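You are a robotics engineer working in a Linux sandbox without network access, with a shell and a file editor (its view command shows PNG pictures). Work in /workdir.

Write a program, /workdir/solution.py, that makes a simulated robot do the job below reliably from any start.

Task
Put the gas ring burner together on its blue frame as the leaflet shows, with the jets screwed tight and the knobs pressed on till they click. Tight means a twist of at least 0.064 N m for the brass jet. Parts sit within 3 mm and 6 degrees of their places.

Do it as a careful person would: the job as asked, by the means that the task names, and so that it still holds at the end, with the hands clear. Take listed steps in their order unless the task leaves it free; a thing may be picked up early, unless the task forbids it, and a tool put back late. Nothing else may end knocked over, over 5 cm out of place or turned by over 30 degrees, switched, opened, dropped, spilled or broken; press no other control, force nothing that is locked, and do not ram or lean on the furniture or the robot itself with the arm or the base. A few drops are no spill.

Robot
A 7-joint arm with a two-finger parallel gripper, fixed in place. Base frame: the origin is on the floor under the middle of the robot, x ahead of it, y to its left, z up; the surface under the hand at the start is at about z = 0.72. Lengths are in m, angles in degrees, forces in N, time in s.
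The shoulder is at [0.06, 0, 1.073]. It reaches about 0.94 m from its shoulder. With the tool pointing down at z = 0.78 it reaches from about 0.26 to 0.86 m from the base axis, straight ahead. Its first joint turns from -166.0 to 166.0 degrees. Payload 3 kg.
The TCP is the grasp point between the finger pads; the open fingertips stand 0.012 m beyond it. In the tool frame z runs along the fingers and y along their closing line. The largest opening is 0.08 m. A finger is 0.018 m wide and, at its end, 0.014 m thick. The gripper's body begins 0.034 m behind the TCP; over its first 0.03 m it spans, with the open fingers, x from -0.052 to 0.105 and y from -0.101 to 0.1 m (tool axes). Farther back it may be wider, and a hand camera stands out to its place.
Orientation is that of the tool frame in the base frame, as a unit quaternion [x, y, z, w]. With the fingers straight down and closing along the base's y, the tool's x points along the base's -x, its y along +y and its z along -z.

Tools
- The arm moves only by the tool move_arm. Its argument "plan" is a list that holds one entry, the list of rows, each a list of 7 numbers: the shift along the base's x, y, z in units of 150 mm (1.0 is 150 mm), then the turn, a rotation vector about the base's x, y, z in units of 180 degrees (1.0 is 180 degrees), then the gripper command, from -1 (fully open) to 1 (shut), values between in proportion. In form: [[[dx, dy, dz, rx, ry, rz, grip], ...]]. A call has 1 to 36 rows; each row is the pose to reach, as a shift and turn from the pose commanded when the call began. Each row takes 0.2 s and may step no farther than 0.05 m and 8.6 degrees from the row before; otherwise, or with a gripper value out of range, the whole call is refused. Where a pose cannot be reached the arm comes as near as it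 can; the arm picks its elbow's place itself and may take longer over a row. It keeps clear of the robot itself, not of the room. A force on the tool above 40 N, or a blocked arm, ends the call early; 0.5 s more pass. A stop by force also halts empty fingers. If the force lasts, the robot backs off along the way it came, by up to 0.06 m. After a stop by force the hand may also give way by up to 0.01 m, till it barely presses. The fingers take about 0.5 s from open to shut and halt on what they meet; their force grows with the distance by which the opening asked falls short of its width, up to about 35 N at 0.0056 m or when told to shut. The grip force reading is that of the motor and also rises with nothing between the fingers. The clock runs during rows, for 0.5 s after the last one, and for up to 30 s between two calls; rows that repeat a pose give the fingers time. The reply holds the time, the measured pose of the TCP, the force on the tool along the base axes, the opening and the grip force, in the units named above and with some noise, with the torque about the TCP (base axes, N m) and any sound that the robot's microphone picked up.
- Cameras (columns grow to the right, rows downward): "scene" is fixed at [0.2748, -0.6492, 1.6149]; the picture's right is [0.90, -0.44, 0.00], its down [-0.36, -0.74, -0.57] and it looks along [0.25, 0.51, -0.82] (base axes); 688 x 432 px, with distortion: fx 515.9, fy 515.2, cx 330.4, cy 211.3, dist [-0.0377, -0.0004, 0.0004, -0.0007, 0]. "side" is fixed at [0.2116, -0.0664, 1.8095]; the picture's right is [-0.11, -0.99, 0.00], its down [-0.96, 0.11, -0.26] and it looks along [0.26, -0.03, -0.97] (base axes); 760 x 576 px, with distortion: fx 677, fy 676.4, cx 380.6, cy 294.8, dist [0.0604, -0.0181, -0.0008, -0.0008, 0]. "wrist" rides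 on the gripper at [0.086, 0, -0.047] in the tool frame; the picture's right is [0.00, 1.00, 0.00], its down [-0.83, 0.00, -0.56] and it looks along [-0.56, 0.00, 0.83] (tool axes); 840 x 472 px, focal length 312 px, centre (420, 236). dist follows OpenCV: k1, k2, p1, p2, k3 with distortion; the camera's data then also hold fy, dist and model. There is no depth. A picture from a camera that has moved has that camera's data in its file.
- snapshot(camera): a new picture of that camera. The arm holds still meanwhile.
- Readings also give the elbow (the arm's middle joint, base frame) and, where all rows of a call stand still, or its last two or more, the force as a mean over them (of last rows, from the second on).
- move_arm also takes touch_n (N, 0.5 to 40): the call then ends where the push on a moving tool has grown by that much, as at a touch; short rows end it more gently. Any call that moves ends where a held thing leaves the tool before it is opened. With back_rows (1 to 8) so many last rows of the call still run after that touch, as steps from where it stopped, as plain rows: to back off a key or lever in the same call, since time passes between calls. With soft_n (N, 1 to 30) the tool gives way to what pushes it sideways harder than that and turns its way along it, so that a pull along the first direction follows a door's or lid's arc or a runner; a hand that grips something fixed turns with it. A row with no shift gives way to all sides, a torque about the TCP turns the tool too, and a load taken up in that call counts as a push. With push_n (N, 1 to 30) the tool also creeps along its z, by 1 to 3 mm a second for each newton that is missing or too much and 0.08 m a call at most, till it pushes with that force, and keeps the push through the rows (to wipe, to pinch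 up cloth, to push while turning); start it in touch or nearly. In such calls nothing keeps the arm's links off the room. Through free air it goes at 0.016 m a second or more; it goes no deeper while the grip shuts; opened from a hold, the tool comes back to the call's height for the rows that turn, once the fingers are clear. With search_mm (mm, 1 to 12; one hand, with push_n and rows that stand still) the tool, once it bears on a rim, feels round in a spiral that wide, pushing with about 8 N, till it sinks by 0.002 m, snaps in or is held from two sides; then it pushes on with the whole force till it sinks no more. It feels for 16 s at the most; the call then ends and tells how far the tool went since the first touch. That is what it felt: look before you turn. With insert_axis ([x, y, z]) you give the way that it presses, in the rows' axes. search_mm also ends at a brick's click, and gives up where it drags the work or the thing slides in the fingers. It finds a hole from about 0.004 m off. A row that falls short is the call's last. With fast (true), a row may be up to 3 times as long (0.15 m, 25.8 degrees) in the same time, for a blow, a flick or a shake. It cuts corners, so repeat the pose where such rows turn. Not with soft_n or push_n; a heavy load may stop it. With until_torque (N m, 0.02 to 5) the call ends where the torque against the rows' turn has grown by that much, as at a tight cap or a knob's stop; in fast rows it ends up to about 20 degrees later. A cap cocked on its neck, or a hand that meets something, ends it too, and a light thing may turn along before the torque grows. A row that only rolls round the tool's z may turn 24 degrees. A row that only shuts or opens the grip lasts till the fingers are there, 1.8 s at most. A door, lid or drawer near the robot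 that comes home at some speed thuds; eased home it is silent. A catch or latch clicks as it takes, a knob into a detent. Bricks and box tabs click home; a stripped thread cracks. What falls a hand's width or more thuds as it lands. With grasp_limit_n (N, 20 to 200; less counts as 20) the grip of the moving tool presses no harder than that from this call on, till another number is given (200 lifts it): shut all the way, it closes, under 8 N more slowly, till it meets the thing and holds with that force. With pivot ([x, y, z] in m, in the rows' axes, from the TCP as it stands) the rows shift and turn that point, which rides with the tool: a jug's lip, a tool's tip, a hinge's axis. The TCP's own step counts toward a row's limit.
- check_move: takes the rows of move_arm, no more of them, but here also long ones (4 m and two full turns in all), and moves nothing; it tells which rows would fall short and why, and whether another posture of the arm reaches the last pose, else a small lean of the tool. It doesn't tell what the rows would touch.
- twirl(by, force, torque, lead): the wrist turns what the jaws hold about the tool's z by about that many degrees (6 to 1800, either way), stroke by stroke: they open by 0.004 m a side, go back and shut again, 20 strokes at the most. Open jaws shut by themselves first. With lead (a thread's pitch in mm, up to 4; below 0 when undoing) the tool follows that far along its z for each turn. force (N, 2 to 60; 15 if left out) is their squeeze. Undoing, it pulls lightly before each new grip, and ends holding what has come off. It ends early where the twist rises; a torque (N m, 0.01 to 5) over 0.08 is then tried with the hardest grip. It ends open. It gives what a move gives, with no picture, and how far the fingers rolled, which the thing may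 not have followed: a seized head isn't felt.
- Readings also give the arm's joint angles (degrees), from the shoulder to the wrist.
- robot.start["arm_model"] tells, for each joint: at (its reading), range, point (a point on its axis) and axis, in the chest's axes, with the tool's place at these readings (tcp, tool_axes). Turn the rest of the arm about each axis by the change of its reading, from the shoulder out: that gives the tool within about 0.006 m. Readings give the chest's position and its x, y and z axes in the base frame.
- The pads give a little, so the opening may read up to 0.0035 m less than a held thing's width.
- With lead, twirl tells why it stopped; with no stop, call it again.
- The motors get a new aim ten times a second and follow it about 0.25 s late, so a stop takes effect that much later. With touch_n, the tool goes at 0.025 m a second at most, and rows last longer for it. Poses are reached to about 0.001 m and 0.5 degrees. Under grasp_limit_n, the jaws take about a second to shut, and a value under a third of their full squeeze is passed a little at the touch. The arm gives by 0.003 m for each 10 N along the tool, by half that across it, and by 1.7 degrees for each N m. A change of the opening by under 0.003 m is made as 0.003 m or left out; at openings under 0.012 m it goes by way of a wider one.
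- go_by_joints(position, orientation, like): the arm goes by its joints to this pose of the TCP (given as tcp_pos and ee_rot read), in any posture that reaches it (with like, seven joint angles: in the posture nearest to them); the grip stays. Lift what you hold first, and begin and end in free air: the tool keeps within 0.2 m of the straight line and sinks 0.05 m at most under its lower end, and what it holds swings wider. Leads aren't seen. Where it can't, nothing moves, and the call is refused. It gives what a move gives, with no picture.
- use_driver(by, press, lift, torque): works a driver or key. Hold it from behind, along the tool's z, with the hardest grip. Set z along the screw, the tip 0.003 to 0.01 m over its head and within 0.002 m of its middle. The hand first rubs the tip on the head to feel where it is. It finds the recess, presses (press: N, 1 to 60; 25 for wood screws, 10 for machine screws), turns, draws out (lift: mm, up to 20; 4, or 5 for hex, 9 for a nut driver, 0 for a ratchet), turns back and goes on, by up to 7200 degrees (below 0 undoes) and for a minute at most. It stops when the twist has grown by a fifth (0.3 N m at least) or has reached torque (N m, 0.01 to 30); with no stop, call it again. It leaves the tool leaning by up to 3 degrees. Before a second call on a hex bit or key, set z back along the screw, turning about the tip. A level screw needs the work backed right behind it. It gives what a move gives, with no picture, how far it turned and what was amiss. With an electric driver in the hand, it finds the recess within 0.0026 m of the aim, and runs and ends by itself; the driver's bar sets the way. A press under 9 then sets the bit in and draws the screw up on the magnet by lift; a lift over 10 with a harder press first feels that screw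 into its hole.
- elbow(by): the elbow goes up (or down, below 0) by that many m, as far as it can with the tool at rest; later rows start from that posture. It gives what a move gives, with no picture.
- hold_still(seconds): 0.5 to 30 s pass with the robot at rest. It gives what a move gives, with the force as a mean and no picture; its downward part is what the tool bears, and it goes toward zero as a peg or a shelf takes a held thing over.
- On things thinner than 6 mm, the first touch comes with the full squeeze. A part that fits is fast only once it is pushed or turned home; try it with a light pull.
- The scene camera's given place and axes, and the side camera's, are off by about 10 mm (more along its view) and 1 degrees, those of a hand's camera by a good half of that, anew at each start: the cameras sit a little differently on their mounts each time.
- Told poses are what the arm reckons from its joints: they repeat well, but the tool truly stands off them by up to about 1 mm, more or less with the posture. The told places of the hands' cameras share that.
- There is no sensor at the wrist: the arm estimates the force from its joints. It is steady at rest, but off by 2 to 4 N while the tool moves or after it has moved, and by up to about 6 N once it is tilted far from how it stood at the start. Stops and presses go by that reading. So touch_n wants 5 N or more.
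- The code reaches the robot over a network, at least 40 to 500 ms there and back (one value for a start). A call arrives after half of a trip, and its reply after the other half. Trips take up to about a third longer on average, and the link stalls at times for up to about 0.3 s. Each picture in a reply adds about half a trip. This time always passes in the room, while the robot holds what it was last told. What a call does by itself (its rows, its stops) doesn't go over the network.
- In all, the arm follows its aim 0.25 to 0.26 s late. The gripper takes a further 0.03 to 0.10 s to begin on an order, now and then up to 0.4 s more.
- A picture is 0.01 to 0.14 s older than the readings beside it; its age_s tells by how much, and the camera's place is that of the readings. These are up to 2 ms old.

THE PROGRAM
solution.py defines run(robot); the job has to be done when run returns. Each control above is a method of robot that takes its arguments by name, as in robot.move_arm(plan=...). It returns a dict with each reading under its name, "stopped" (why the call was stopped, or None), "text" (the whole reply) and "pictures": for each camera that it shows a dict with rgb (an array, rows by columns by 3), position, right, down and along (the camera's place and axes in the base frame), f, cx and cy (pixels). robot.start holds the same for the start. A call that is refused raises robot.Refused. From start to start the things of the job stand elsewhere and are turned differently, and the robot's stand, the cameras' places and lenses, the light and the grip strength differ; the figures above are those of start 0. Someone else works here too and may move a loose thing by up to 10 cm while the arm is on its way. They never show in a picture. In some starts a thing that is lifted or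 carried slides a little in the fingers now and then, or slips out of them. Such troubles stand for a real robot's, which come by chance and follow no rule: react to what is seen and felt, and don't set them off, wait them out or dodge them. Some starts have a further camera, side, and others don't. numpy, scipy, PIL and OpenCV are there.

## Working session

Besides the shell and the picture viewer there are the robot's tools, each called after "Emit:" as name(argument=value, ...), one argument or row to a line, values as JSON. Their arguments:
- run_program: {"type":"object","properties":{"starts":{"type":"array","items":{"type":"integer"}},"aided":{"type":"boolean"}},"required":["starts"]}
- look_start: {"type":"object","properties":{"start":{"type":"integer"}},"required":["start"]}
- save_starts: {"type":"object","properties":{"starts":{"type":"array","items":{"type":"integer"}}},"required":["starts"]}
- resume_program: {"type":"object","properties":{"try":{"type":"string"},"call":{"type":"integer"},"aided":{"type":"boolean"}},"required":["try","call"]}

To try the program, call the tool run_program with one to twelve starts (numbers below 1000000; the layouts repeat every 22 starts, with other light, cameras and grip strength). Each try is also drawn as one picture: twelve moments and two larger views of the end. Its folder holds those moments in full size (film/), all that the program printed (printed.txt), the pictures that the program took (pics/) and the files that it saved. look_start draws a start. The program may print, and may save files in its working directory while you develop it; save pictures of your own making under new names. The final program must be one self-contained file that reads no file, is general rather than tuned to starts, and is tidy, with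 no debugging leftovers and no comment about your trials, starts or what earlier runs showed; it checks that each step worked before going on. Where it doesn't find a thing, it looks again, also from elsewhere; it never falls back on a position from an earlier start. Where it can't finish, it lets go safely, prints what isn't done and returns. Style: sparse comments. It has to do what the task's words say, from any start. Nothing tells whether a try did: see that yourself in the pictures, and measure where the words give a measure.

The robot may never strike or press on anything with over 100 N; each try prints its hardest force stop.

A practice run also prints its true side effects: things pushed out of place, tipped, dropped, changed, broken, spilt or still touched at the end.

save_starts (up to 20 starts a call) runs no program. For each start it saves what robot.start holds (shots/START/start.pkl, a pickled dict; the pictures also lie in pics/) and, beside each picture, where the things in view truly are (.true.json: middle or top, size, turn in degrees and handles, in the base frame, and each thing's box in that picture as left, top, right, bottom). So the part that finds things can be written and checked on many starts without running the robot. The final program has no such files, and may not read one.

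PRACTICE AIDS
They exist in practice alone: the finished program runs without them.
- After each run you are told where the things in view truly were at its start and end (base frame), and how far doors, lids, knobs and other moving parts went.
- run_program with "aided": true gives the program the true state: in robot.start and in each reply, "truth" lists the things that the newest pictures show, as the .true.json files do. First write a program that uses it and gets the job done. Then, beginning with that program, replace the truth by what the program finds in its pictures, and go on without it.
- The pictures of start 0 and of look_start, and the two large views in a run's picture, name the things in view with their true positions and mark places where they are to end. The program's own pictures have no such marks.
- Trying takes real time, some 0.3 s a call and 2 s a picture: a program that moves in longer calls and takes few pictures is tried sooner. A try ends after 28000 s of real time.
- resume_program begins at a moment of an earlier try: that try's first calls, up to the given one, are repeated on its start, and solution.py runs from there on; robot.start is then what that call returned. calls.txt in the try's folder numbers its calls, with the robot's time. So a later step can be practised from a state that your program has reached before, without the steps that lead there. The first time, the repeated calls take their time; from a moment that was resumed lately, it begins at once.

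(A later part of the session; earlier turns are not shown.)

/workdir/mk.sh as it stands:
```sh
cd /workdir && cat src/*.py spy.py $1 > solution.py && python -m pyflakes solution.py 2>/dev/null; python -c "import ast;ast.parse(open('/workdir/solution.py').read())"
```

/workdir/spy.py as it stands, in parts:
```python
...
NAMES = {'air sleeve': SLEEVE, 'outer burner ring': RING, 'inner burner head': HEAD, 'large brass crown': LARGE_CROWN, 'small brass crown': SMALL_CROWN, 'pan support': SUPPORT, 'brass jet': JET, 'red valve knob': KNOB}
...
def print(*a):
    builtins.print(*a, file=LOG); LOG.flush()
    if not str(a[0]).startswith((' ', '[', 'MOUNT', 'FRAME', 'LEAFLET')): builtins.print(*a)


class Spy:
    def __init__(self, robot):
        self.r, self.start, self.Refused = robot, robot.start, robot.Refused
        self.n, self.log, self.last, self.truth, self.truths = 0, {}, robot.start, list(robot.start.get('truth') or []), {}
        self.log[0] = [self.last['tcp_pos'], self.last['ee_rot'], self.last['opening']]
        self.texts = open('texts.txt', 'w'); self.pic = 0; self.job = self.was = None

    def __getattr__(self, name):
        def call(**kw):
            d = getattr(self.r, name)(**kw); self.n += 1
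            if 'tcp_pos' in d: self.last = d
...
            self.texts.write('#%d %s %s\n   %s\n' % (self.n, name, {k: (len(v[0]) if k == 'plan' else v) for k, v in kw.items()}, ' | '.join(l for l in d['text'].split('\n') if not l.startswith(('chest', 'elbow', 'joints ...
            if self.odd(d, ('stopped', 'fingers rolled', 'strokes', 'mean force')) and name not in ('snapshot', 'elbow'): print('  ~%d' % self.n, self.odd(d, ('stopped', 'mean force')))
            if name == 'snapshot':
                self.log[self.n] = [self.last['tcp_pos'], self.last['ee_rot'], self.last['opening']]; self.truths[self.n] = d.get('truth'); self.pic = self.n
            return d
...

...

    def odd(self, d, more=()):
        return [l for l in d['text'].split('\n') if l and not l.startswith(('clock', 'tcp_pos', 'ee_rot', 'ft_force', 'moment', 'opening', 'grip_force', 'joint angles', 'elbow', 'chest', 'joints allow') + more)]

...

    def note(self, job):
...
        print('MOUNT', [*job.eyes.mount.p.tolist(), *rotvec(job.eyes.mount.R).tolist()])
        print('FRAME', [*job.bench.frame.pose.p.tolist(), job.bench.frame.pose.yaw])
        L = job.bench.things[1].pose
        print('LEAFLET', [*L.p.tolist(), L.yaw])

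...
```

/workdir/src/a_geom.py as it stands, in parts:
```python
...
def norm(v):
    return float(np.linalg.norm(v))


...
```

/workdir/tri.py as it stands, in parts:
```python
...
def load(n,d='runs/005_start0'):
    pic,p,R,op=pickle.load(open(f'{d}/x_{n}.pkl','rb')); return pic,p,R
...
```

```bash
cd /workdir; python - <<'E'
s=open('spy.py').read()
s=s.replace("""            if d.get('truth'): self.truth = d['truth']
""","""            if d.get('truth'): self.moved(d['truth']); self.truth = d['truth']
""")
s=s.replace("""    def odd(self""","""    def moved(self, new):
        held = self.job.bench.held if self.job else None
        for b in new:
            old = [a for a in self.truth if a['name'] == b['name']]
            if old and min(norm(np.subtract(a['centre'], b['centre'])) for a in old) > .004 and NAMES.get(b['name']) is not (held.kind if held else None) and NAMES.get(b['name']) is not self.was:
                print('MOVED #%d' % self.n, b['name'], [a['centre'] for a in old if min(norm(np.subtract(a['centre'], c['centre'])) for c in new) > .004], '->', b['centre'], b['tilt'])
        self.was = held.kind if held else None

    def odd(self""")
s=s.replace("self.pic = 0\n","self.pic = 0; self.job = self.was = None\n",1)
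s=s.replace("""    def note(self, job):
""","""    def note(self, job):
        self.job = job
""")
open('spy.py','w').write(s)
E
grep -c MOVED spy.py; sh mk.sh
```

```text
1
```

Emit:
run_program(
  starts=[2,12,15,8,11,7],
  aided=true,
)

```text
start 2: the program ran to its end; ended at 952 s after 335 calls; force stops 0; side effects: none; picture: runs/010_start2/film.png
truly, at the start (base frame, m): air sleeve middle [0.385, -0.166, 0.738], turned -23.0 degrees; air sleeve middle [0.47, -0.408, 0.738], turned -45.0 degrees; air sleeve middle [0.549, -0.439, 0.738], turned -179.0 degrees; outer burner ring middle [0.563, 0.026, 0.732], turned -91.0 degrees; inner burner head middle [0.714, 0.06, 0.732], turned 175.0 degrees; large brass crown middle [0.579, 0.246, 0.728], turned 85.0 degrees; small brass crown middle [0.72, 0.147, 0.728], turned -54.0 degrees; pan support middle [0.662, -0.364, 0.768], turned 18.0 degrees; pan support middle [0.676, -0.406, 0.768], turned 18.0 degrees; pan support middle [0.69, -0.448, 0.768], turned 18.0 degrees; pan support middle [0.704, -0.49, 0.768], turned 18.0 degrees; brass jet middle [0.532, -0.373, 0.727], turned -167.0 degrees; brass jet middle [0.418, -0.473, 0.727], turned -143.0 degrees; brass jet middle [0.466, -0.262, 0.727], turned -89.0 degrees; red valve knob middle [0.429, 0.199, 0.731], turned 28.0 degrees; red valve knob middle [0.444, -0.098, 0.731], turned 41.0 degrees
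truly, at the end (base frame, m): air sleeve middle [0.65, -0.181, 0.76], turned -22.0 degrees; air sleeve middle [0.65, -0.243, 0.76], turned -15.0 degrees; air sleeve middle [0.65, -0.117, 0.76], turned -150.0 degrees; outer burner ring middle [0.65, -0.181, 0.781], turned -90.0 degrees; inner burner head middle [0.649, -0.181, 0.781], turned 144.0 degrees; large brass crown middle [0.649, -0.181, 0.795], turned 41.0 degrees; small brass crown middle [0.65, -0.181, 0.795], turned -84.0 degrees; pan support middle [0.708, -0.122, 0.783], turned 45.0 degrees; pan support middle [0.708, -0.238, 0.783], turned -45.0 degrees; pan support middle [0.592, -0.123, 0.783], turned 135.0 degrees; pan support middle [0.592, -0.238, 0.783], turned -135.0 degrees; brass jet middle [0.65, -0.117, 0.757], turned -5.0 degrees; brass jet middle [0.65, -0.243, 0.757], turned -18.0 degrees; brass jet middle [0.65, -0.18, 0.757], turned -18.0 degrees; red valve knob middle [0.521, -0.144, 0.765], turned -33.0 degrees; red valve knob middle [0.521, -0.216, 0.765], turned 27.0 degrees
MOVED #23 brass jet [[0.466, -0.262, 0.727]] -> [0.476, -0.347, 0.727] 90
Trying again: the fingers did not get hold of the jet
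Trying again: the jet is not where it was
Trying again: the knob did not come up: stopped in row 5: the held thing left the tool; the commanded pose is now the measured one
Trying again: the arm was stopped: stopped in row 6: the held thing left the tool; the commanded pose is now the measured one

start 12: the program ran to its end; ended at 823 s after 289 calls; force stops 0; side effects: none; picture: runs/010_start12/film.png
truly, at the start (base frame, m): air sleeve middle [0.426, -0.429, 0.738], turned 152.0 degrees; air sleeve middle [0.535, -0.439, 0.738], turned 44.0 degrees; air sleeve middle [0.425, -0.181, 0.738], turned 157.0 degrees; outer burner ring middle [0.576, 0.126, 0.732], turned -77.0 degrees; inner burner head middle [0.723, 0.054, 0.732], turned 101.0 degrees; large brass crown middle [0.576, 0.347, 0.728], turned 156.0 degrees; small brass crown middle [0.855, 0.218, 0.728], turned -22.0 degrees; pan support middle [0.636, -0.302, 0.768], turned 8.0 degrees; pan support middle [0.642, -0.346, 0.768], turned 8.0 degrees; pan support middle [0.648, -0.39, 0.768], turned 8.0 degrees; pan support middle [0.653, -0.433, 0.768], turned 8.0 degrees; brass jet middle [0.461, -0.069, 0.727], turned -154.0 degrees; brass jet middle [0.419, -0.228, 0.727], turned -169.0 degrees; brass jet middle [0.409, -0.321, 0.727], turned 68.0 degrees; red valve knob middle [0.335, 0.005, 0.731], turned -104.0 degrees; red valve knob middle [0.791, 0.128, 0.731], turned 73.0 degrees
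truly, at the end (base frame, m): air sleeve middle [0.65, -0.192, 0.76], turned -148.0 degrees; air sleeve middle [0.65, -0.066, 0.76], turned 90.0 degrees; air sleeve middle [0.65, -0.13, 0.76], turned 173.0 degrees; outer burner ring middle [0.65, -0.13, 0.781], turned -91.0 degrees; inner burner head middle [0.65, -0.13, 0.781], turned 87.0 degrees; large brass crown middle [0.65, -0.13, 0.795], turned 111.0 degrees; small brass crown middle [0.649, -0.13, 0.795], turned -37.0 degrees; pan support middle [0.708, -0.071, 0.783], turned 45.0 degrees; pan support middle [0.708, -0.187, 0.783], turned -45.0 degrees; pan support middle [0.592, -0.072, 0.783], turned 135.0 degrees; pan support middle [0.592, -0.187, 0.783], turned -135.0 degrees; brass jet middle [0.65, -0.13, 0.757], turned -7.0 degrees; brass jet middle [0.65, -0.193, 0.757], turned 10.0 degrees; brass jet middle [0.65, -0.067, 0.757], turned 178.0 degrees; red valve knob middle [0.521, -0.166, 0.765], turned 151.0 degrees; red valve knob middle [0.521, -0.094, 0.765], turned -2.0 degrees

start 15: the program ran to its end; ended at 1025 s after 404 calls; force stops 0; side effects: none; picture: runs/010_start15/film.png
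truly, at the start (base frame, m): air sleeve middle [0.801, -0.293, 0.738], turned 143.0 degrees; air sleeve middle [0.541, -0.231, 0.738], turned 144.0 degrees; air sleeve middle [0.784, -0.222, 0.738], turned 54.0 degrees; outer burner ring middle [0.409, 0.289, 0.732], turned 167.0 degrees; inner burner head middle [0.689, 0.227, 0.732], turned 68.0 degrees; large brass crown middle [0.721, 0.509, 0.728], turned 1.0 degrees; small brass crown middle [0.584, 0.308, 0.728], turned 172.0 degrees; pan support middle [0.652, -0.088, 0.768], turned -13.0 degrees; pan support middle [0.643, -0.131, 0.768], turned -13.0 degrees; pan support middle [0.633, -0.173, 0.768], turned -13.0 degrees; pan support middle [0.623, -0.216, 0.768], turned -13.0 degrees; brass jet middle [0.44, 0.05, 0.727], turned -128.0 degrees; brass jet middle [0.451, -0.037, 0.727], turned -143.0 degrees; brass jet middle [0.422, -0.153, 0.727], turned -42.0 degrees; red valve knob middle [0.634, 0.381, 0.731], turned -177.0 degrees; red valve knob middle [0.38, 0.504, 0.731], turned -95.0 degrees
truly, at the end (base frame, m): air sleeve middle [0.65, 0.133, 0.76], turned 173.0 degrees; air sleeve middle [0.65, 0.07, 0.76], turned 143.0 degrees; air sleeve middle [0.65, 0.007, 0.76], turned 99.0 degrees; outer burner ring middle [0.65, 0.07, 0.781], turned 90.0 degrees; inner burner head middle [0.65, 0.07, 0.781], turned 68.0 degrees; large brass crown middle [0.649, 0.071, 0.795], turned -56.0 degrees; small brass crown middle [0.649, 0.07, 0.795], turned 156.0 degrees; pan support middle [0.645, -0.093, 0.766], turned -12.0 degrees; pan support middle [0.708, 0.128, 0.783], turned 45.0 degrees; pan support middle [0.708, 0.012, 0.783], turned -46.0 degrees; pan support middle [0.592, 0.128,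 0.783], turned 135.0 degrees; brass jet middle [0.65, 0.133, 0.757], turned 10.0 degrees; brass jet middle [0.65, 0.007, 0.757], turned -154.0 degrees; red valve knob middle [0.634, 0.381, 0.731], turned -177.0 degrees; red valve knob middle [0.38, 0.504, 0.731], turned -95.0 degrees; burner frame middle [0.626, 0.07, 0.743], turned -90.0 degrees
MOVED #68 pan support [[0.652, -0.088, 0.768]] -> [0.645, -0.093, 0.766] 13
Trying again: the pan support is not where it was
Trying again: no pan support is to be seen
Trying again: no pan support is to be seen
Trying again: no pan support is to be seen
Trying again: no pan support is to be seen
Not finished: the pan support could not be mounted

start 8: the program ran to its end; ended at 893 s after 279 calls; force stops 0; side effects: none; picture: runs/010_start8/film.png
truly, at the start (base frame, m): air sleeve middle [0.498, -0.017, 0.738], turned 37.0 degrees; air sleeve middle [0.492, -0.391, 0.738], turned 134.0 degrees; air sleeve middle [0.404, -0.275, 0.738], turned 76.0 degrees; outer burner ring middle [0.405, 0.138, 0.732], turned 31.0 degrees; inner burner head middle [0.658, 0.008, 0.732], turned 73.0 degrees; large brass crown middle [0.81, 0.22, 0.728], turned 6.0 degrees; small brass crown middle [0.691, 0.089, 0.729], turned 99.0 degrees; pan support middle [0.686, -0.363, 0.768], turned 2.0 degrees; pan support middle [0.687, -0.407, 0.768], turned 2.0 degrees; pan support middle [0.689, -0.451, 0.768], turned 2.0 degrees; pan support middle [0.69, -0.495, 0.768], turned 2.0 degrees; brass jet middle [0.443, -0.517, 0.727], turned -93.0 degrees; brass jet middle [0.604, -0.442, 0.727], turned 139.0 degrees; brass jet middle [0.404, -0.424, 0.727], turned 117.0 degrees; red valve knob middle [0.797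, 0.077, 0.731], turned 97.0 degrees; red valve knob middle [0.674, 0.163, 0.731], turned 52.0 degrees
truly, at the end (base frame, m): air sleeve middle [0.648, -0.18, 0.76], turned 16.0 degrees; air sleeve middle [0.648, -0.117, 0.76], turned 163.0 degrees; air sleeve middle [0.645, -0.223, 0.76], turned 106.0 degrees; outer burner ring middle [0.5, 0.11, 0.732], turned -77.0 degrees; inner burner head middle [0.658, 0.008, 0.732], turned 73.0 degrees; large brass crown middle [0.81, 0.22, 0.728], turned 6.0 degrees; small brass crown middle [0.691, 0.089, 0.729], turned 99.0 degrees; pan support middle [0.686, -0.363, 0.768], turned 2.0 degrees; pan support middle [0.687, -0.407, 0.768], turned 2.0 degrees; pan support middle [0.689, -0.451, 0.768], turned 2.0 degrees; pan support middle [0.69, -0.495, 0.768], turned 2.0 degrees; brass jet middle [0.648, -0.244, 0.757], turned -19.0 degrees; brass jet middle [0.648, -0.118, 0.757], turned 175.0 degrees; brass jet middle [0.648, -0.181, 0.757], turned 162.0 degrees; red valve knob middle [0.797, 0.077, 0.731], turned 97.0 degrees; red valve knob middle [0.674, 0.163, 0.731], turned 52.0 degrees
MOVED #183 air sleeve [] -> [0.65, -0.244, 0.768] 1
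Trying again: the outer ring does not go in
MOVED #184 air sleeve [[0.65, -0.244, 0.768]] -> [0.654, -0.22, 0.76] 0
Trying again: the outer ring does not go in
MOVED #237 air sleeve [[0.653, -0.222, 0.76]] -> [0.649, -0.224, 0.761] 5
Trying again: the outer ring does not go in
Trying again: the outer ring does not go in
Not finished: the outer ring could not be mounted

start 11: the program ran to its end; ended at 831 s after 271 calls; force stops 0; side effects: none; picture: runs/010_start11/film.png
truly, at the start (base frame, m): air sleeve middle [0.374, -0.497, 0.738], turned 177.0 degrees; air sleeve middle [0.627, -0.433, 0.738], turned -42.0 degrees; air sleeve middle [0.539, -0.486, 0.738], turned 122.0 degrees; outer burner ring middle [0.572, 0.026, 0.732], turned -88.0 degrees; inner burner head middle [0.722, -0.009, 0.732], turned 85.0 degrees; large brass crown middle [0.633, 0.265, 0.728], turned -163.0 degrees; small brass crown middle [0.73, 0.071, 0.728], turned 74.0 degrees; pan support middle [0.712, -0.366, 0.768], turned -3.0 degrees; pan support middle [0.71, -0.41, 0.768], turned -3.0 degrees; pan support middle [0.707, -0.454, 0.768], turned -3.0 degrees; pan support middle [0.705, -0.498, 0.768], turned -3.0 degrees; brass jet middle [0.527, -0.321, 0.727], turned -169.0 degrees; brass jet middle [0.561, -0.388, 0.727], turned 5.0 degrees; brass jet middle [0.416, -0.273, 0.727], turned -121.0 degrees; red valve knob middle [0.391, -0.055, 0.731], turned -176.0 degrees; red valve knob middle [0.5, 0.161, 0.731], turned -166.0 degrees
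truly, at the end (base frame, m): air sleeve middle [0.65, -0.18, 0.76], turned -135.0 degrees; air sleeve middle [0.65, -0.116, 0.76], turned -28.0 degrees; air sleeve middle [0.65, -0.242, 0.76], turned 151.0 degrees; outer burner ring middle [0.649, -0.18, 0.781], turned -91.0 degrees; inner burner head middle [0.649, -0.18, 0.781], turned 71.0 degrees; large brass crown middle [0.65, -0.18, 0.795], turned 152.0 degrees; small brass crown middle [0.65, -0.18, 0.795], turned 44.0 degrees; pan support middle [0.708, -0.122, 0.783], turned 45.0 degrees; pan support middle [0.708, -0.238, 0.783], turned -45.0 degrees; pan support middle [0.592, -0.122, 0.783], turned 135.0 degrees; pan support middle [0.583, -0.481, 0.752], turned 65.0 degrees; brass jet middle [0.65, -0.243, 0.757], turned -18.0 degrees; brass jet middle [0.65, -0.117, 0.757], turned 175.0 degrees; brass jet middle [0.65, -0.18, 0.757], turned -19.0 degrees; red valve knob middle [0.391, -0.055, 0.731], turned -176.0 degrees; red valve knob middle [0.5, 0.161, 0.731], turned -166.0 degrees
Trying again: the pan support did not come up: stopped in row 5: the held thing left the tool; the commanded pose is now the measured one
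Trying again: no free way
Not finished: the arm was stopped: stopped in row 8: the held thing left the tool; the commanded pose is now the measured one

start 7: the program ran to its end; ended at 1072 s after 349 calls; force stops 0; side effects: none; picture: runs/010_start7/film.png
truly, at the start (base frame, m): air sleeve middle [0.837, 0.009, 0.738], turned 144.0 degrees; air sleeve middle [0.567, 0.105, 0.738], turned -114.0 degrees; air sleeve middle [0.918, 0.195, 0.738], turned 115.0 degrees; outer burner ring middle [0.45, 0.439, 0.732], turned -43.0 degrees; inner burner head middle [0.596, 0.523, 0.732], turned 141.0 degrees; large brass crown middle [0.276, 0.632, 0.728], turned -122.0 degrees; small brass crown middle [0.66, 0.622, 0.728], turned -13.0 degrees; pan support middle [0.73, 0.163, 0.768], turned 57.0 degrees; pan support middle [0.766, 0.139, 0.768], turned 57.0 degrees; pan support middle [0.803, 0.115, 0.768], turned 57.0 degrees; pan support middle [0.84, 0.091, 0.768], turned 57.0 degrees; brass jet middle [0.498, 0.135, 0.727], turned -86.0 degrees; brass jet middle [0.473, 0.255, 0.727], turned 54.0 degrees; brass jet middle [0.692, -0.086, 0.727], turned -60.0 degrees; red valve knob middle [0.286, 0.356, 0.731], turned 0.0 degrees; red valve knob middle [0.353, 0.151, 0.731], turned -20.0 degrees
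truly, at the end (base frame, m): air sleeve middle [0.699, 0.287, 0.76], turned -119.0 degrees; air sleeve middle [0.655, 0.331, 0.76], turned -96.0 degrees; air sleeve middle [0.61, 0.376, 0.76], turned -44.0 degrees; outer burner ring middle [0.654, 0.332, 0.781], turned -45.0 degrees; inner burner head middle [0.656, 0.331, 0.781], turned 125.0 degrees; large brass crown middle [0.655, 0.333, 0.795], turned -165.0 degrees; small brass crown middle [0.656, 0.331, 0.795], turned -13.0 degrees; pan support middle [0.737, 0.332, 0.783], turned 0.0 degrees; pan support middle [0.572, 0.331, 0.783], turned -180.0 degrees; pan support middle [0.655, 0.249, 0.783], turned -90.0 degrees; pan support middle [0.654, 0.414, 0.783], turned 90.0 degrees; brass jet middle [0.655, 0.331, 0.757], turned 28.0 degrees; brass jet middle [0.699, 0.287, 0.757], turned -155.0 degrees; brass jet middle [0.61, 0.376, 0.757], turned 42.0 degrees; red valve knob middle [0.538, 0.265, 0.765], turned -15.0 degrees; red valve knob middle [0.59, 0.214, 0.765], turned -35.0 degrees
Trying again: the small crown sits badly in the fingers
```

```bash
cd /workdir; f() { grep -v "^  found\|^  frame\|^  leaflet\|^MOUNT\|^FRAME\|^LEAF" runs/$1/log.txt | cut -c1-${2:-230}; }; f 010_start2 | sed -n '1,22p'; echo ...; f 010_start2 | sed -n '/knob/,$p'; echo; echo 15; f 010_start15 | sed -n '8,26p'; f 010_start15 | grep -i "support" | head -20
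```

```text
  bosses 0.0 -0.70 next -0.02 n 31
[38 s, call 19] jet
  inspect jet [0.1 0.6 0. ] share 1.00 n 46 err 0.41 pic 22 TRUE [-0.1 -0.2  0.2] tilt 90/90
MOVED #23 brass jet [[0.466, -0.262, 0.727]] -> [0.476, -0.347, 0.727] 90
  shut 0.0 of 15.2 tilt -25 cost 2.2 grip 34.4 off [-0.2  0.6 -0.1]
Trying again: the fingers did not get hold of the jet
[62 s, call 27] jet
  inspect jet [0. 0. 0.] share 0.00 n 0 err inf pic 29 TRUE [-84.5 -14.2   0.2] tilt 90/90
Trying again: the jet is not where it was
[76 s, call 34] jet
  inspect jet [-0.3  1.   0. ] share 1.00 n 37 err 0.25 pic 36 TRUE [-0.9 -0.6  0.2] tilt 90/90
  shut 14.6 of 15.2 tilt -25 cost 2.3 grip 44.0 off [ 0.4 -0.  -0.4]
  held [-0.2 -0.  -0.   0.  -0.1 -0. ] 0.88/0.80 [ 2.2 -0.  -1.6  0.1 -1.   0.1] 1.00/0.21 pic 44 TRUE [-0.1  0.7  0.8] tilt 17/17
  inspect jet [ 1.5 -0.7  0. ] share 1.00 n 52 err 0.28 pic 49 TRUE [ 0.  -0.3 -0.6] tilt 0/0
  shut 13.1 of 13.5 tilt 0 cost 0.1 grip 44.0 off [-0.3  0.4 -0. ]
  held [ 0.1 -0.  -0.  -0.   0.  -0. ] 0.98/0.39 [ 0.8 -0.  -0.5 -0.  -0.1 -0. ] 1.00/0.31 pic 55 TRUE [0.  0.1 0.3] tilt 0/0
  down 4.2 True [-0.9  0.4 -1.5]
  twirl #58 F [0.5, 0.6, -2.1] op 0.0224 ['mean force: [0.51, 0.71, -2.07]', 'fingers rolled: 720.0', 'strokes: 6']
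  twirl #60 F [-0.2, -1.1, -2.0] op 0.0224 ['mean force: [-0.25, -1.14, -2.08]', 'fingers rolled: 693.0', 'strokes: 7', 'stopped: the twist at the wrist rose to the torque asked for']
  placed [-0.  -0.1  0.7] 1.00 53 pic 62 TRUE [ 0.2 -0.1  0.4] tilt 0/0
[240 s, call 62] jet
  inspect jet [0.7 1.2 0. ] share 1.00 n 46 err 0.48 pic 65 TRUE [-0.8 -0.3  0.2] tilt 90/90
...
[847 s, call 283] knob
  inspect knob [0.8 0.1 0. ] share 0.91 n 99 err 0.58 pic 286 TRUE [-0.3 -0.1 -0. ] tilt 0/0
  shut 30.6 of 31.0 tilt 0 cost 0.1 grip 43.8 off [ 0.6  0.1 -0.4]
  held [-0.2  0.  -0.  -0.   0.1  0. ] 0.78/0.45 [-0.5 -0.  -0.  -0.2  1.7 -0. ] 0.82/0.52 pic 292 TRUE [-0.   0.1  0. ] tilt 0/0
  down -0.2 True [-0.4  1.  -1.2]
  ~295 ['the tool went since the first touch: [-0.0003, 0.0003, -0.0011]', 'heard: snap']
  search #295 F [1.1, -0.7, -3.7] op 0.0306 ['mean force: [-1.26, 0.95, 7.15]', 'the tool went since the first touch: [-0.0003, 0.0003, -0.0011]', 'heard: snap', 'stopped in row 3: it sank and bears again, or is held from two side
  pressed -1.4 [ 0.8  0.5 -1.4]
  placed [-0.1 -0.  -0.9] 0.88 104 pic 298 TRUE [ 0.2  0.1 -2. ] tilt 0/0
[879 s, call 298] knob
  inspect knob [-0.2  0.4  0. ] share 0.91 n 99 err 0.58 pic 300 TRUE [-0.3  0.3 -0. ] tilt 0/0
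  shut 30.4 of 31.0 tilt 0 cost 0.1 grip 44.4 off [0.1 0.9 0.5]
Trying again: the knob did not come up: stopped in row 5: the held thing left the tool; the commanded pose is now the measured one
[899 s, call 308] knob
  inspect knob [-0.   0.2  0. ] share 0.92 n 101 err 0.53 pic 310 TRUE [-0.2 -0.6 -0. ] tilt 0/0
  shut 30.7 of 31.0 tilt 0 cost 0.1 grip 44.4 off [-0.9  0.3  0.4]
Trying again: the arm was stopped: stopped in row 6: the held thing left the tool; the commanded pose is now the measured one
[918 s, call 319] knob
  inspect knob [0.  0.2 0. ] share 0.95 n 105 err 0.60 pic 321 TRUE [-1.1 -0.1 -0. ] tilt 0/0
  shut 30.6 of 31.0 tilt 0 cost 0.1 grip 43.8 off [ 0.2 -0.4  0.2]
  held [ 0.  -0.   0.  -0.   0.1  0. ] 0.77/0.44 [-0.1 -0.  -0.1 -0.   1.4  0. ] 0.81/0.49 pic 327 TRUE [0.1 0.4 0.2] tilt 1/1
  down -0.1 True [-2.3  0.5  0.4]
  ~330 ['the tool went since the first touch: [-0.0003, 0.0002, -0.0012]', 'heard: snap']
  search #330 F [-1.0, -0.4, 1.1] op 0.0304 ['mean force: [-1.3, 1.86, 7.07]', 'the tool went since the first touch: [-0.0003, 0.0002, -0.0012]', 'heard: snap', 'stopped in row 3: it sank and bears again, or is held from two sides
  pressed -1.7 [ 0.3  0.1 -1.7]
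  placed [-0.  -0.1 -0.6] 0.88 103 pic 333 TRUE [ 0.2 -0.  -2. ] tilt 0/0

15
  held [-0.3 -0.  -0.  -0.  -0.   0. ] 1.00/0.24 [ 0.  -0.  -0.2  0.  -1.1  0. ] 1.00/0.18 pic 39 TRUE [-0.3 -0.2 -0.1] tilt 0/0
  down 4.4 True [-0.8  0.3  1.1]
  twirl #42 F [-0.8, 0.7, -0.4] op 0.0226 ['mean force: [-0.93, 0.71, -0.34]', 'fingers rolled: 720.0', 'strokes: 6']
  twirl #44 F [-0.1, 0.8, 0.3] op 0.0222 ['mean force: [-0.07, 0.76, 0.31]', 'fingers rolled: 701.0', 'strokes: 7', 'stopped: the twist at the wrist rose to the torque asked for']
  placed [ 0.  -0.1 -0.3] 1.00 56 pic 46 TRUE [-0.4  0.1 -0.2] tilt 0/0
[192 s, call 46] jet
  inspect jet [-0.3 -0.6  0. ] share 1.00 n 56 err 0.36 pic 48 TRUE [-0.2  0.4 -0.4] tilt 90/90
  shut 14.8 of 15.2 tilt 45 cost 2.5 grip 38.8 off [-0.   0.2 -0.1]
  held [-0.5 -0.  -0.   0.  -0.1  0. ] 0.96/0.50 [-0.5 -0.   0.3  0.  -1.7  0.1] 0.96/0.41 pic 54 TRUE [-0.2  0.1 -0.9] tilt 25/25
  inspect jet [-2.5  0.6  0. ] share 1.00 n 54 err 0.15 pic 59 TRUE [-0.9  0.1 -1.2] tilt 0/0
  shut 13.3 of 13.5 tilt 0 cost 0.3 grip 39.3 off [ 0.7 -0.4 -0. ]
  held [-0.2 -0.  -0.  -0.  -0.  -0. ] 1.00/0.20 [-0.1 -0.  -0.1 -0.  -1.  -0.1] 1.00/0.18 pic 65 TRUE [-0.1 -0.4 -0.9] tilt 0/0
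  down 4.3 True [-1.8  1.   1.7]
MOVED #68 pan support [[0.652, -0.088, 0.768]] -> [0.645, -0.093, 0.766] 13
  twirl #68 F [-2.0, 1.1, 0.4] op 0.0226 ['mean force: [-1.93, 1.05, 0.47]', 'fingers rolled: 720.0', 'strokes: 5']
  twirl #70 F [0.0, 1.2, -0.3] op 0.0222 ['mean force: [0.01, 1.15, -0.33]', 'fingers rolled: 673.0', 'strokes: 6', 'stopped: the twist at the wrist rose to the torque asked for']
  placed [-0.5 -0.2  0.7] 1.00 57 pic 72 TRUE [ 0.  -0.4 -0.2] tilt 0/0
[337 s, call 72] jet
  inspect jet [-0.1  0.   0. ] share 1.00 n 48 err 0.33 pic 75 TRUE [-0.5 -0.  -0.4] tilt 90/90
MOVED #68 pan support [[0.652, -0.088, 0.768]] -> [0.645, -0.093, 0.766] 13
  gone? pan support 0.33 43 sight 3.0
[650 s, call 197] pan support
  inspect pan support [-0.9 -1.8  0. ] share 0.80 n 101 err 0.33 pic 199 TRUE [-0.1  0.6 -0.6] tilt 0/0 yaw 0
  gone? pan support 0.12 22 sight 5.5
[670 s, call 210] pan support
  inspect pan support [-0.7 -1.8  0. ] share 0.82 n 105 err 0.30 pic 212 TRUE [-0.5  0.5 -0.6] tilt 0/0 yaw 0
  gone? pan support 0.27 56 sight 5.1
[696 s, call 224] pan support
  inspect pan support [-0.9  0.1  0. ] share 0.31 n 39 err 0.35 pic 226 TRUE [-5.5 -6.4 -2.6] tilt 13/0 yaw -1
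Trying again: the pan support is not where it was
[762 s, call 261] pan support
  inspect pan support [-0.3 -1.8  0. ] share 0.83 n 105 err 0.28 pic 263 TRUE [ 0.   0.5 -0.6] tilt 0/0 yaw 0
[787 s, call 275] pan support
Trying again: no pan support is to be seen
[849 s, call 307] pan support
Trying again: no pan support is to be seen
[907 s, call 339] pan support
Trying again: no pan support is to be seen
[967 s, call 372] pan support
```

```bash
cd /workdir; f() { grep -v "^  found\|^  leaflet\|^MOUNT\|^LEAF" runs/$1/log.txt | cut -c1-${2:-230}; }; f 010_start8 | grep -n "FRAME\|frame\|placed\|down" | head -24;  f 010_start8 | sed -n '/outer ring/,$p' | head -24; echo 11;  f 010_start11 | tail -12; echo 7; f 010_start7 | sed -n '/\] small crown/,/\] large/p'
```

```text
1:FRAME [0.6500579812279655, -0.18005501803940938, 0.7203207841705516, -0.04049153461617808]
13:  frame [-0.15 -0.06  0.04 -0.01] 0.91 905
14:  down 4.3 True [-1.7 -0.6  1.1]
17:  placed [0.  0.  0.2] 1.00 55 pic 60 TRUE [-0.   0.1  0.1] tilt 0/0
25:  frame [-0.17  0.01  0.18  0.04] 0.85 644
26:  down 3.8 True [-1.1 -0.5  1.1]
29:  placed [-0.   0.2  0.1] 1.00 56 pic 87 TRUE [-0.   0.1  0.1] tilt 0/0
37:  frame [-0.61 -0.08 -0.06 -0.04] 0.87 611
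38:  down 4.1 True [-1.1  0.3  1.8]
41:  placed [-0.1  0.3 -0.1] 1.00 56 pic 116 TRUE [-1.   0.5  0.1] tilt 0/0
46:  frame [-0.55  0.06  0.11  0.01] 0.92 784
47:  down 3.7 True [-0.9 -0.1  1.9]
51:  placed [-0.4 -0.2 -1.8] 0.76 127 pic 130 TRUE [-2.1  0.1 -0.3] tilt 0/0
56:  frame [-1.48 -0.3  -0.04 -0.1 ] 0.77 455
57:  down -0.0 True [-0.8  0.4  1.4]
58:  placed [-0.5 -0.6 -1.6] 0.87 172 pic 143 TRUE [-1.  -0.9 -0.3] tilt 0/0
63:  frame [-0.31  0.7   0.01 -0.01] 0.37 165
64:  down 3.5 True [-0.8  0.4  2.3]
68:  placed [-0.4 -0.3 -2.1] 0.80 158 pic 157 TRUE [-2.3 -0.4 -0.3] tilt 0/0
75:  frame [-0.59  0.65 -0.1  -0.03] 0.44 161
76:  down 9.3 True [-0.4  0.2 -4.4]
81:  frame [-0.6   0.6  -0.01 -0.05] 0.44 159
82:  down 8.3 True [-1.9 -0.4 -3.6]
96:  frame [-1.   -0.03  0.01  0.  ] 0.53 118
[624 s, call 157] outer ring
  bosses 54.0 -0.64 next -0.03 n 24
  ring 0.97 pic 163 TRUE [ 0.3 -0.2 -0.3] tilt 0/0 yaw -0
  inspect outer ring [ 0.1 -0.1  0. ] share 0.90 n 389 err 0.26 pic 165 TRUE [-0.2 -0.1 -0.3] tilt 0/0 yaw -0
  shut 34.7 of 34.0 tilt 0 cost 0.7 grip 40.9 off [-0.  -0.  -0.1]
  held [ 0.1  0.  -0.1  0.1 -0.1  0.1] 0.86/0.41 [ 0.1  0.1 -0.1  0.1 -0.2  0. ] 0.85/0.41 pic 173 TRUE [-0.4  0.6  0.1] tilt 0/0 yaw 0
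  frame [-0.59  0.65 -0.1  -0.03] 0.44 161
  down 9.3 True [-0.4  0.2 -4.4]
  ~176 ['the tool went since the first touch: [-0.0013, -0.003, -0.0146]']
  search #176 F [0.8, -0.6, -4.2] op 0.0347 ['mean force: [-0.82, 0.55, 2.88]', 'the tool went since the first touch: [-0.0013, -0.003, -0.0146]', 'stopped in row 3: it sank and bears again, or is held from two sides; the commande
  felt 2.1 [-0.7 -2.6 -6. ]
  held [-0.1  0.1  0.   0.  -0.6 -0. ] 0.84/0.39 [-0.   0.1 -0.  -0.  -0.6 -0. ] 0.84/0.39 pic 179 TRUE [-0.5  0.4 -0.6] tilt 1/0 yaw -0
  frame [-0.6   0.6  -0.01 -0.05] 0.44 159
  down 8.3 True [-1.9 -0.4 -3.6]
  ~182 ['the tool went since the first touch: [0.0006, -0.0003, -0.008]']
  search #182 F [-1.1, 0.2, -3.7] op 0.0347 ['mean force: [-0.09, 0.16, 1.25]', 'the tool went since the first touch: [0.0006, -0.0003, -0.008]', 'stopped in row 3: it sank and bears again, or is held from two sides; the commanded
  felt 2.4 [ 0.6 -0.9 -6.4]
MOVED #183 air sleeve [] -> [0.65, -0.244, 0.768] 1
Trying again: the outer ring does not go in
MOVED #184 air sleeve [[0.65, -0.244, 0.768]] -> [0.654, -0.22, 0.76] 0
  held [ 0.1 -0.1 -0.   0.  -0.4 -0.1] 0.98/0.31 [ 0.1 -0.1 -0.   0.  -0.5 -0.1] 0.98/0.30 pic 185 TRUE [-0.3  0.4 -0.2] tilt 0/0 yaw -0
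[686 s, call 188] outer ring
  bosses 0.0 -0.81 next -0.03 n 41
  ring 0.98 pic 196 TRUE [-0.1 -0.7 -0.3] tilt 0/0 yaw -0
11
[779 s, call 248] pan support
  inspect pan support [0.4 0.1 0. ] share 0.83 n 101 err 0.40 pic 250 TRUE [-0.3 -0.4  0.3] tilt 0/0 yaw 0
  shut 8.1 of 8.0 tilt -10 cost 2.2 grip 35.0 off [ 0.5  0.4 -0.3]
  held [ 0.1  0.  -0.  -0.  -0.2 -0.1] 0.84/0.24 [ 0.7  0.  -0.4 -0.  -0.1 -0.1] 0.82/0.19 pic 257 TRUE [-0.2 -0.6 -0.4] tilt 0/0 yaw 0
  frame [-0.14  0.11  0.03 -0.01] 0.92 200
  down 0.5 True [1.6 1.2 0. ]
  placed [-0.4 -0.5  0.3] 1.00 84 pic 262 TRUE [-0.3 -0.2  0.3] tilt 0/0 yaw -0
[805 s, call 262] pan support
  inspect pan support [-0.5  0.4  0. ] share 0.81 n 111 err 0.51 pic 266 TRUE [-1.1  0.5  0.3] tilt 0/0 yaw 0
  shut 8.1 of 8.0 tilt 42 cost 7.7 grip 34.4 off [ 0.2 -0.1 -0.2]
Trying again: no free way
Not finished: the arm was stopped: stopped in row 8: the held thing left the tool; the commanded pose is now the measured one
7
[780 s, call 214] small crown
  inspect small crown [1.1 0.1 0. ] share 0.94 n 146 err 0.55 pic 216 TRUE [-2.6  1.1 -0.4] tilt 0/0
  shut 46.5 of 47.6 tilt -30 cost 5.2 grip 29.8 off [ 0.2 -0.  -0.1]
  held [-0.4  0.1 -0.1 -0.  -0.   0.4] 0.43/0.59 [ 1.9 -0.1 -2.6 -0.2 -2.4  0.3] 0.81/0.42 pic 223 TRUE [-1.5  0.4 -0.5] tilt 0/0
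  frame [-0.   -0.03 -0.    0.  ] 0.03 1
Trying again: the small crown sits badly in the fingers
  held [ 0.1  0.1  0.   0.   0.1 -0.3] 0.90/0.39 [-0.1  0.1  0.7  0.1  1.5 -0.3] 0.92/0.38 pic 225 TRUE [ 0.6  1.  -1.3] tilt 2/0
[810 s, call 228] small crown
  inspect small crown [0.7 1.1 0. ] share 0.99 n 170 err 0.42 pic 230 TRUE [-0.6  0.8  0.6] tilt 0/0
  shut 47.0 of 47.6 tilt 0 cost 0.5 grip 29.6 off [ 0.3  0.1 -0.5]
  held [-0.7 -0.2 -0.   0.   0.2 -0. ] 0.77/0.49 [-0.7 -0.1 -0.1 -0.1  0.7  0.1] 0.80/0.48 pic 236 TRUE [-0.3  0.5  0.4] tilt 1/0
  frame [-0.01  0.51  0.02 -0.03] 0.20 80
  down 0.0 True [-0.8 -3.  -0.5]
  placed [-0.1  0.  -2.2] 1.00 37 pic 241 TRUE [-1.7  1.7 -0.4] tilt 0/0
[832 s, call 241] large crown
```

```bash
cd /workdir; cat > tr.py <<'E'
import json,sys,glob,numpy as np
d=glob.glob(f'runs/{sys.argv[1]}')[0]; T=json.load(open(d+'/truths.json')); last=None
names=sys.argv[2:]
for n,ts in T.items():
    cur=[(t['name'][-6:],t['centre'],t['yaw'],t['tilt']) for t in ts if any(k in t['name'] for k in names)]
    ch=[c for c in cur if last is None or c not in last]
    if ch: print(n,*ch)
    last=cur
E
python tr.py 010_start7 frame jet | cut -c1-260 | tail -22; grep -n "\[.* s, call\|  frame\|down\|felt" runs/010_start7/log.txt | cut -c1-100 | head -24; grep -A1 "twirl" runs/010_start15/texts.txt | grep -o "ee_rot[^|]*\|joint angles[^|]*\|strokes.*\|^#.*" | paste - - - - | cut -c1-230; grep -A1 "^#67 " runs/010_start15/texts.txt | grep -o "ee_rot[^|]*\|joint angles[^|]*"
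```

```text
2 ('ss jet', [0.498, 0.135, 0.727], -86.0, 90) ('ss jet', [0.473, 0.255, 0.727], 54.0, 90) ('ss jet', [0.692, -0.086, 0.727], -60.0, 90)
30 ('ss jet', [0.548, -0.044, 0.756], -5.0, 22)
35 ('ss jet', [0.55, -0.044, 0.728], -5.0, 0)
41 ('ss jet', [0.658, 0.332, 0.776], 13.0, 1)
48 ('ss jet', [0.657, 0.332, 0.757], 28.0, 0)
56 ('ss jet', [0.558, -0.044, 0.747], -63.0, 90)
61 ('ss jet', [0.559, -0.044, 0.727], -1.0, 90)
67 ('ss jet', [0.553, -0.045, 0.751], 175.0, 20)
72 ('ss jet', [0.548, -0.043, 0.728], 179.0, 0)
78 ('ss jet', [0.702, 0.288, 0.777], -166.0, 0)
85 ('ss jet', [0.656, 0.333, 0.757], 28.0, 0) ('ss jet', [0.701, 0.288, 0.757], -155.0, 0)
95 ('ss jet', [0.648, -0.029, 0.755], -3.0, 17)
100 ('ss jet', [0.653, -0.029, 0.728], -3.0, 0)
106 ('ss jet', [0.613, 0.376, 0.777], 30.0, 1)
113 ('ss jet', [0.655, 0.333, 0.757], 28.0, 0) ('ss jet', [0.7, 0.289, 0.757], -155.0, 0) ('ss jet', [0.61, 0.377, 0.757], 42.0, 0)
127 ('ss jet', [0.655, 0.331, 0.757], 28.0, 0) ('ss jet', [0.699, 0.287, 0.757], -155.0, 0) ('ss jet', [0.61, 0.376, 0.757], 42.0, 0)
255 ('ss jet', [0.7, 0.287, 0.757], -155.0, 0)
332 ('ss jet', [0.699, 0.287, 0.757], -155.0, 0)
24:[35 s, call 18] jet
31:  frame [ 0.03  0.26  0.04 -0.02] 0.83 515
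32:  down 5.4 True [-0.3 -1.6  0.2]
36:[208 s, call 48] jet
46:  frame [ 0.02 -0.06  0.51  0.03] 0.89 622
47:  down 4.9 True [ 0.4 -2.3  0.3]
51:[382 s, call 85] jet
58:  frame [-1.21  0.22  0.18  0.07] 0.90 526
59:  down 4.4 True [-0.4 -1.8  0.2]
63:[544 s, call 113] air sleeve
67:  frame [-0.31  0.43  0.02  0.17] 0.34 284
68:  down 3.6 True [ 0.8 -1.   0. ]
71:  felt -0.4 [-2.8 -1.2 -0.4]
73:[574 s, call 127] air sleeve
77:  frame [0.03 0.23 0.   0.04] 0.18 93
78:  down 16.5 True [ 0.7 -1.8 -0.1]
81:  felt 0.1 [-2.3 -1.1  0.1]
83:[605 s, call 141] air sleeve
93:  frame [-0.24  0.01 -0.03 -0.  ] 0.34 179
94:  down 18.6 True [-0.3 -1.5 -1. ]
97:  felt -0.5 [-2.2 -0.6 -0.5]
99:[709 s, call 179] outer ring
105:  frame [-0.29  0.52 -0.02 -0.32] 0.34 109
106:  down 9.5 True [ 1.5 -2.4 -5.2]
#42 twirl {'by': 720, 'force': 20, 'torque': 0.08, 'lead': 1.0}	ee_rot: [-0.253, 0.967, 0.006, -0.003] 	joint angles: [1.1, 37.5, 5.3, 115.1, -5.8, 28.2, -18.9] 	strokes: 6
#44 twirl {'by': 720, 'force': 20, 'torque': 0.08, 'lead': 1.0}	ee_rot: [-0.335, 0.942, 0.003, -0.005] 	joint angles: [-1.0, 37.9, 7.2, 114.8, -8.9, 28.5, -26.5] 	strokes: 7 | stopped: the twist at the wrist rose to the torque ask
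#68 twirl {'by': 720, 'force': 20, 'torque': 0.08, 'lead': 1.0}	ee_rot: [0.929, 0.371, -0.004, 0.001] 	joint angles: [25.4, 40.2, -23.5, 114.7, 29.3, 31.3, 117.9] 	strokes: 5
#70 twirl {'by': 720, 'force': 20, 'torque': 0.08, 'lead': 1.0}	ee_rot: [0.533, 0.846, -0.006, -0.006] 	joint angles: [13.9, 38.2, -12.4, 115.2, 15.6, 29.2, 54.8] 	strokes: 6 | stopped: the twist at the wrist rose to the torque as
#95 twirl {'by': 720, 'force': 20, 'torque': 0.08, 'lead': 1.0}	ee_rot: [-0.255, 0.967, -0.003, -0.003] 	joint angles: [4.0, 38.7, 8.4, 112.7, -11.5, 29.7, -8.9] 	strokes: 6
#97 twirl {'by': 720, 'force': 20, 'torque': 0.08, 'lead': 1.0}	ee_rot: [-0.347, 0.938, -0.006, -0.008] 	joint angles: [4.0, 39.2, 8.4, 112.2, -12.3, 30.2, -19.4] 	strokes: 7 | stopped: the twist at the wrist rose to the torque as
ee_rot: [-0.384, 0.923, 0.0, -0.001] 
joint angles: [-15.7, 38.0, 15.4, 115.7, -19.8, 28.8, -31.1] 
```

```bash
cd /workdir; g() { grep -A1 "^#$2 " runs/$1/texts.txt | tr '\n' ' ' | sed 's/| moment[^|]*//; s/| joint angles[^|]*//; s/| ee_rot[^|]*//' | cut -c1-330; echo; }; for n in 303 304 313 314 315; do g 010_start2 $n; done; echo; grep -n "did not come\|^\[" runs/010_start11/log.txt | tail -8; for n in 269 270 271; do g 010_start11 $n; done; grep -B3 -A0 "left the tool" runs/010_start11/texts.txt | cut -c1-250 | head -4; python tr.py 010_start2 knob | tail -6;  python tr.py 010_start11 support | tail -14; python tr.py 010_start15 support | head -5; python ld.py 010_start15 72 199 226 -f -c 2 -s .9
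```

```text
#303 move_arm {'plan': 1}    clock: 889.7 | tcp_pos: [0.4295, 0.1999, 0.7365] | ft_force: [-2.0, -0.2, -1.3] | mean force: [-2.03, -0.07, -1.78] | opening: 0.0304 | grip_force: 44.4 

#304 move_arm {'plan': 5}    clock: 891.6 | tcp_pos: [0.429, 0.1989, 0.7664] | ft_force: [-0.3, 1.0, -2.3] | mean force: [-0.62, 1.03, -1.91] | opening: 0.0 | grip_force: 33.9 | stopped in row 5: the held thing left the tool; the commanded pose is now the measured one 

#313 move_arm {'plan': 1}    clock: 907.1 | tcp_pos: [0.4369, 0.2129, 0.7364] | ft_force: [-1.3, 1.3, 0.2] | mean force: [-1.2, 1.28, 0.29] | opening: 0.0307 | grip_force: 44.4 

#314 move_arm {'plan': 5}    clock: 908.9 | tcp_pos: [0.4376, 0.2127, 0.7663] | ft_force: [-1.1, -0.3, -3.0] | mean force: [-1.05, -0.35, -2.7] | opening: 0.0307 | grip_force: 44.1 

#315 move_arm {'plan': 19}    clock: 910.6 | tcp_pos: [0.4826, 0.1392, 0.8202] | ft_force: [-1.1, 0.8, -2.1] | opening: 0.0 | grip_force: 34.3 | stopped in row 6: the held thing left the tool; the commanded pose is now the measured one 


103:[670 s, call 186] small crown
110:[693 s, call 199] large crown
117:[717 s, call 212] pan support
124:[740 s, call 225] pan support
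127:Trying again: the pan support did not come up: stopped in row 5: the held thing left the tool; the commanded pose is now the measured one
130:[759 s, call 235] pan support
137:[779 s, call 248] pan support
144:[805 s, call 262] pan support
#269 move_arm {'plan': 1}    clock: 827.1 | tcp_pos: [0.7156, -0.4982, 0.8014] | ft_force: [-0.3, -0.7, 1.4] | mean force: [-0.13, -0.23, 1.65] | opening: 0.0081 | grip_force: 34.4 

#270 move_arm {'plan': 5}    clock: 828.8 | tcp_pos: [0.7149, -0.4977, 0.8315] | ft_force: [0.6, 0.0, -3.0] | mean force: [0.68, -0.25, -2.56] | opening: 0.0081 | grip_force: 35.4 

#271 move_arm {'plan': 21}    clock: 831.2 | tcp_pos: [0.6178, -0.4926, 0.8491] | ft_force: [-0.1, 0.1, -1.6] | opening: 0.0 | grip_force: 27.1 | stopped in row 8: the held thing left the tool; the commanded pose is now the measured one 

#230 move_arm {'plan': 1}
   clock: 749.3 | tcp_pos: [0.7247, -0.4107, 0.7988] | ee_rot: [0.027, 1.0, 0.003, 0.001] | ft_force: [1.0, 1.0, -1.3] | mean force: [0.95, 0.95, -1.29] | moment: [-0.17, 0.07, 0.03] | opening: 0.0081 | grip_force: 35.3 | joint angles: [-31.5, 65.0, 
#231 move_arm {'plan': 5}
   clock: 751.1 | tcp_pos: [0.7251, -0.411, 0.8291] | ee_rot: [0.027, 1.0, 0.003, 0.001] | ft_force: [0.8, 1.3, -0.8] | mean force: [1.25, 0.67, -1.19] | moment: [-0.17, 0.02, -0.05] | opening: 0.0 | grip_force: 27.4 | joint angles: [-31.5, 61.9, -0.
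292 ('e knob', [0.521, -0.217, 0.789], 26.0, 0)
298 ('e knob', [0.521, -0.216, 0.765], 27.0, 0)
306 ('e knob', [0.438, 0.212, 0.731], 7.0, 0)
317 ('e knob', [0.461, 0.182, 0.731], -6.0, 0)
327 ('e knob', [0.52, -0.144, 0.79], -36.0, 1)
333 ('e knob', [0.521, -0.144, 0.765], -33.0, 0)
2 ('upport', [0.712, -0.366, 0.768], -3.0, 0) ('upport', [0.71, -0.41, 0.768], -3.0, 0) ('upport', [0.707, -0.454, 0.768], -3.0, 0) ('upport', [0.705, -0.498, 0.768], -3.0, 0)
220 ('upport', [0.708, -0.122, 0.815], 45.0, 1)
225 ('upport', [0.708, -0.122, 0.783], 45.0, 0)
233 ('upport', [0.71, -0.409, 0.768], -5.0, 0)
243 ('upport', [0.708, -0.238, 0.815], -45.0, 0)
248 ('upport', [0.708, -0.238, 0.783], -45.0, 0)
257 ('upport', [0.592, -0.122, 0.814], 135.0, 0)
262 ('upport', [0.592, -0.122, 0.783], 135.0, 0)
2 ('upport', [0.652, -0.088, 0.768], -13.0, 0) ('upport', [0.643, -0.131, 0.768], -13.0, 0) ('upport', [0.633, -0.173, 0.768], -13.0, 0) ('upport', [0.623, -0.216, 0.768], -13.0, 0)
72 ('upport', [0.645, -0.093, 0.766], -12.0, 13) ('upport', [0.642, -0.132, 0.768], -12.0, 0) ('upport', [0.632, -0.175, 0.768], -12.0, 0) ('upport', [0.623, -0.218, 0.768], -12.0, 0)
205 ('upport', [0.708, 0.129, 0.815], 45.0, 0)
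210 ('upport', [0.708, 0.128, 0.783], 45.0, 0)
218 ('upport', [0.708, 0.012, 0.815], -45.0, 0)
```

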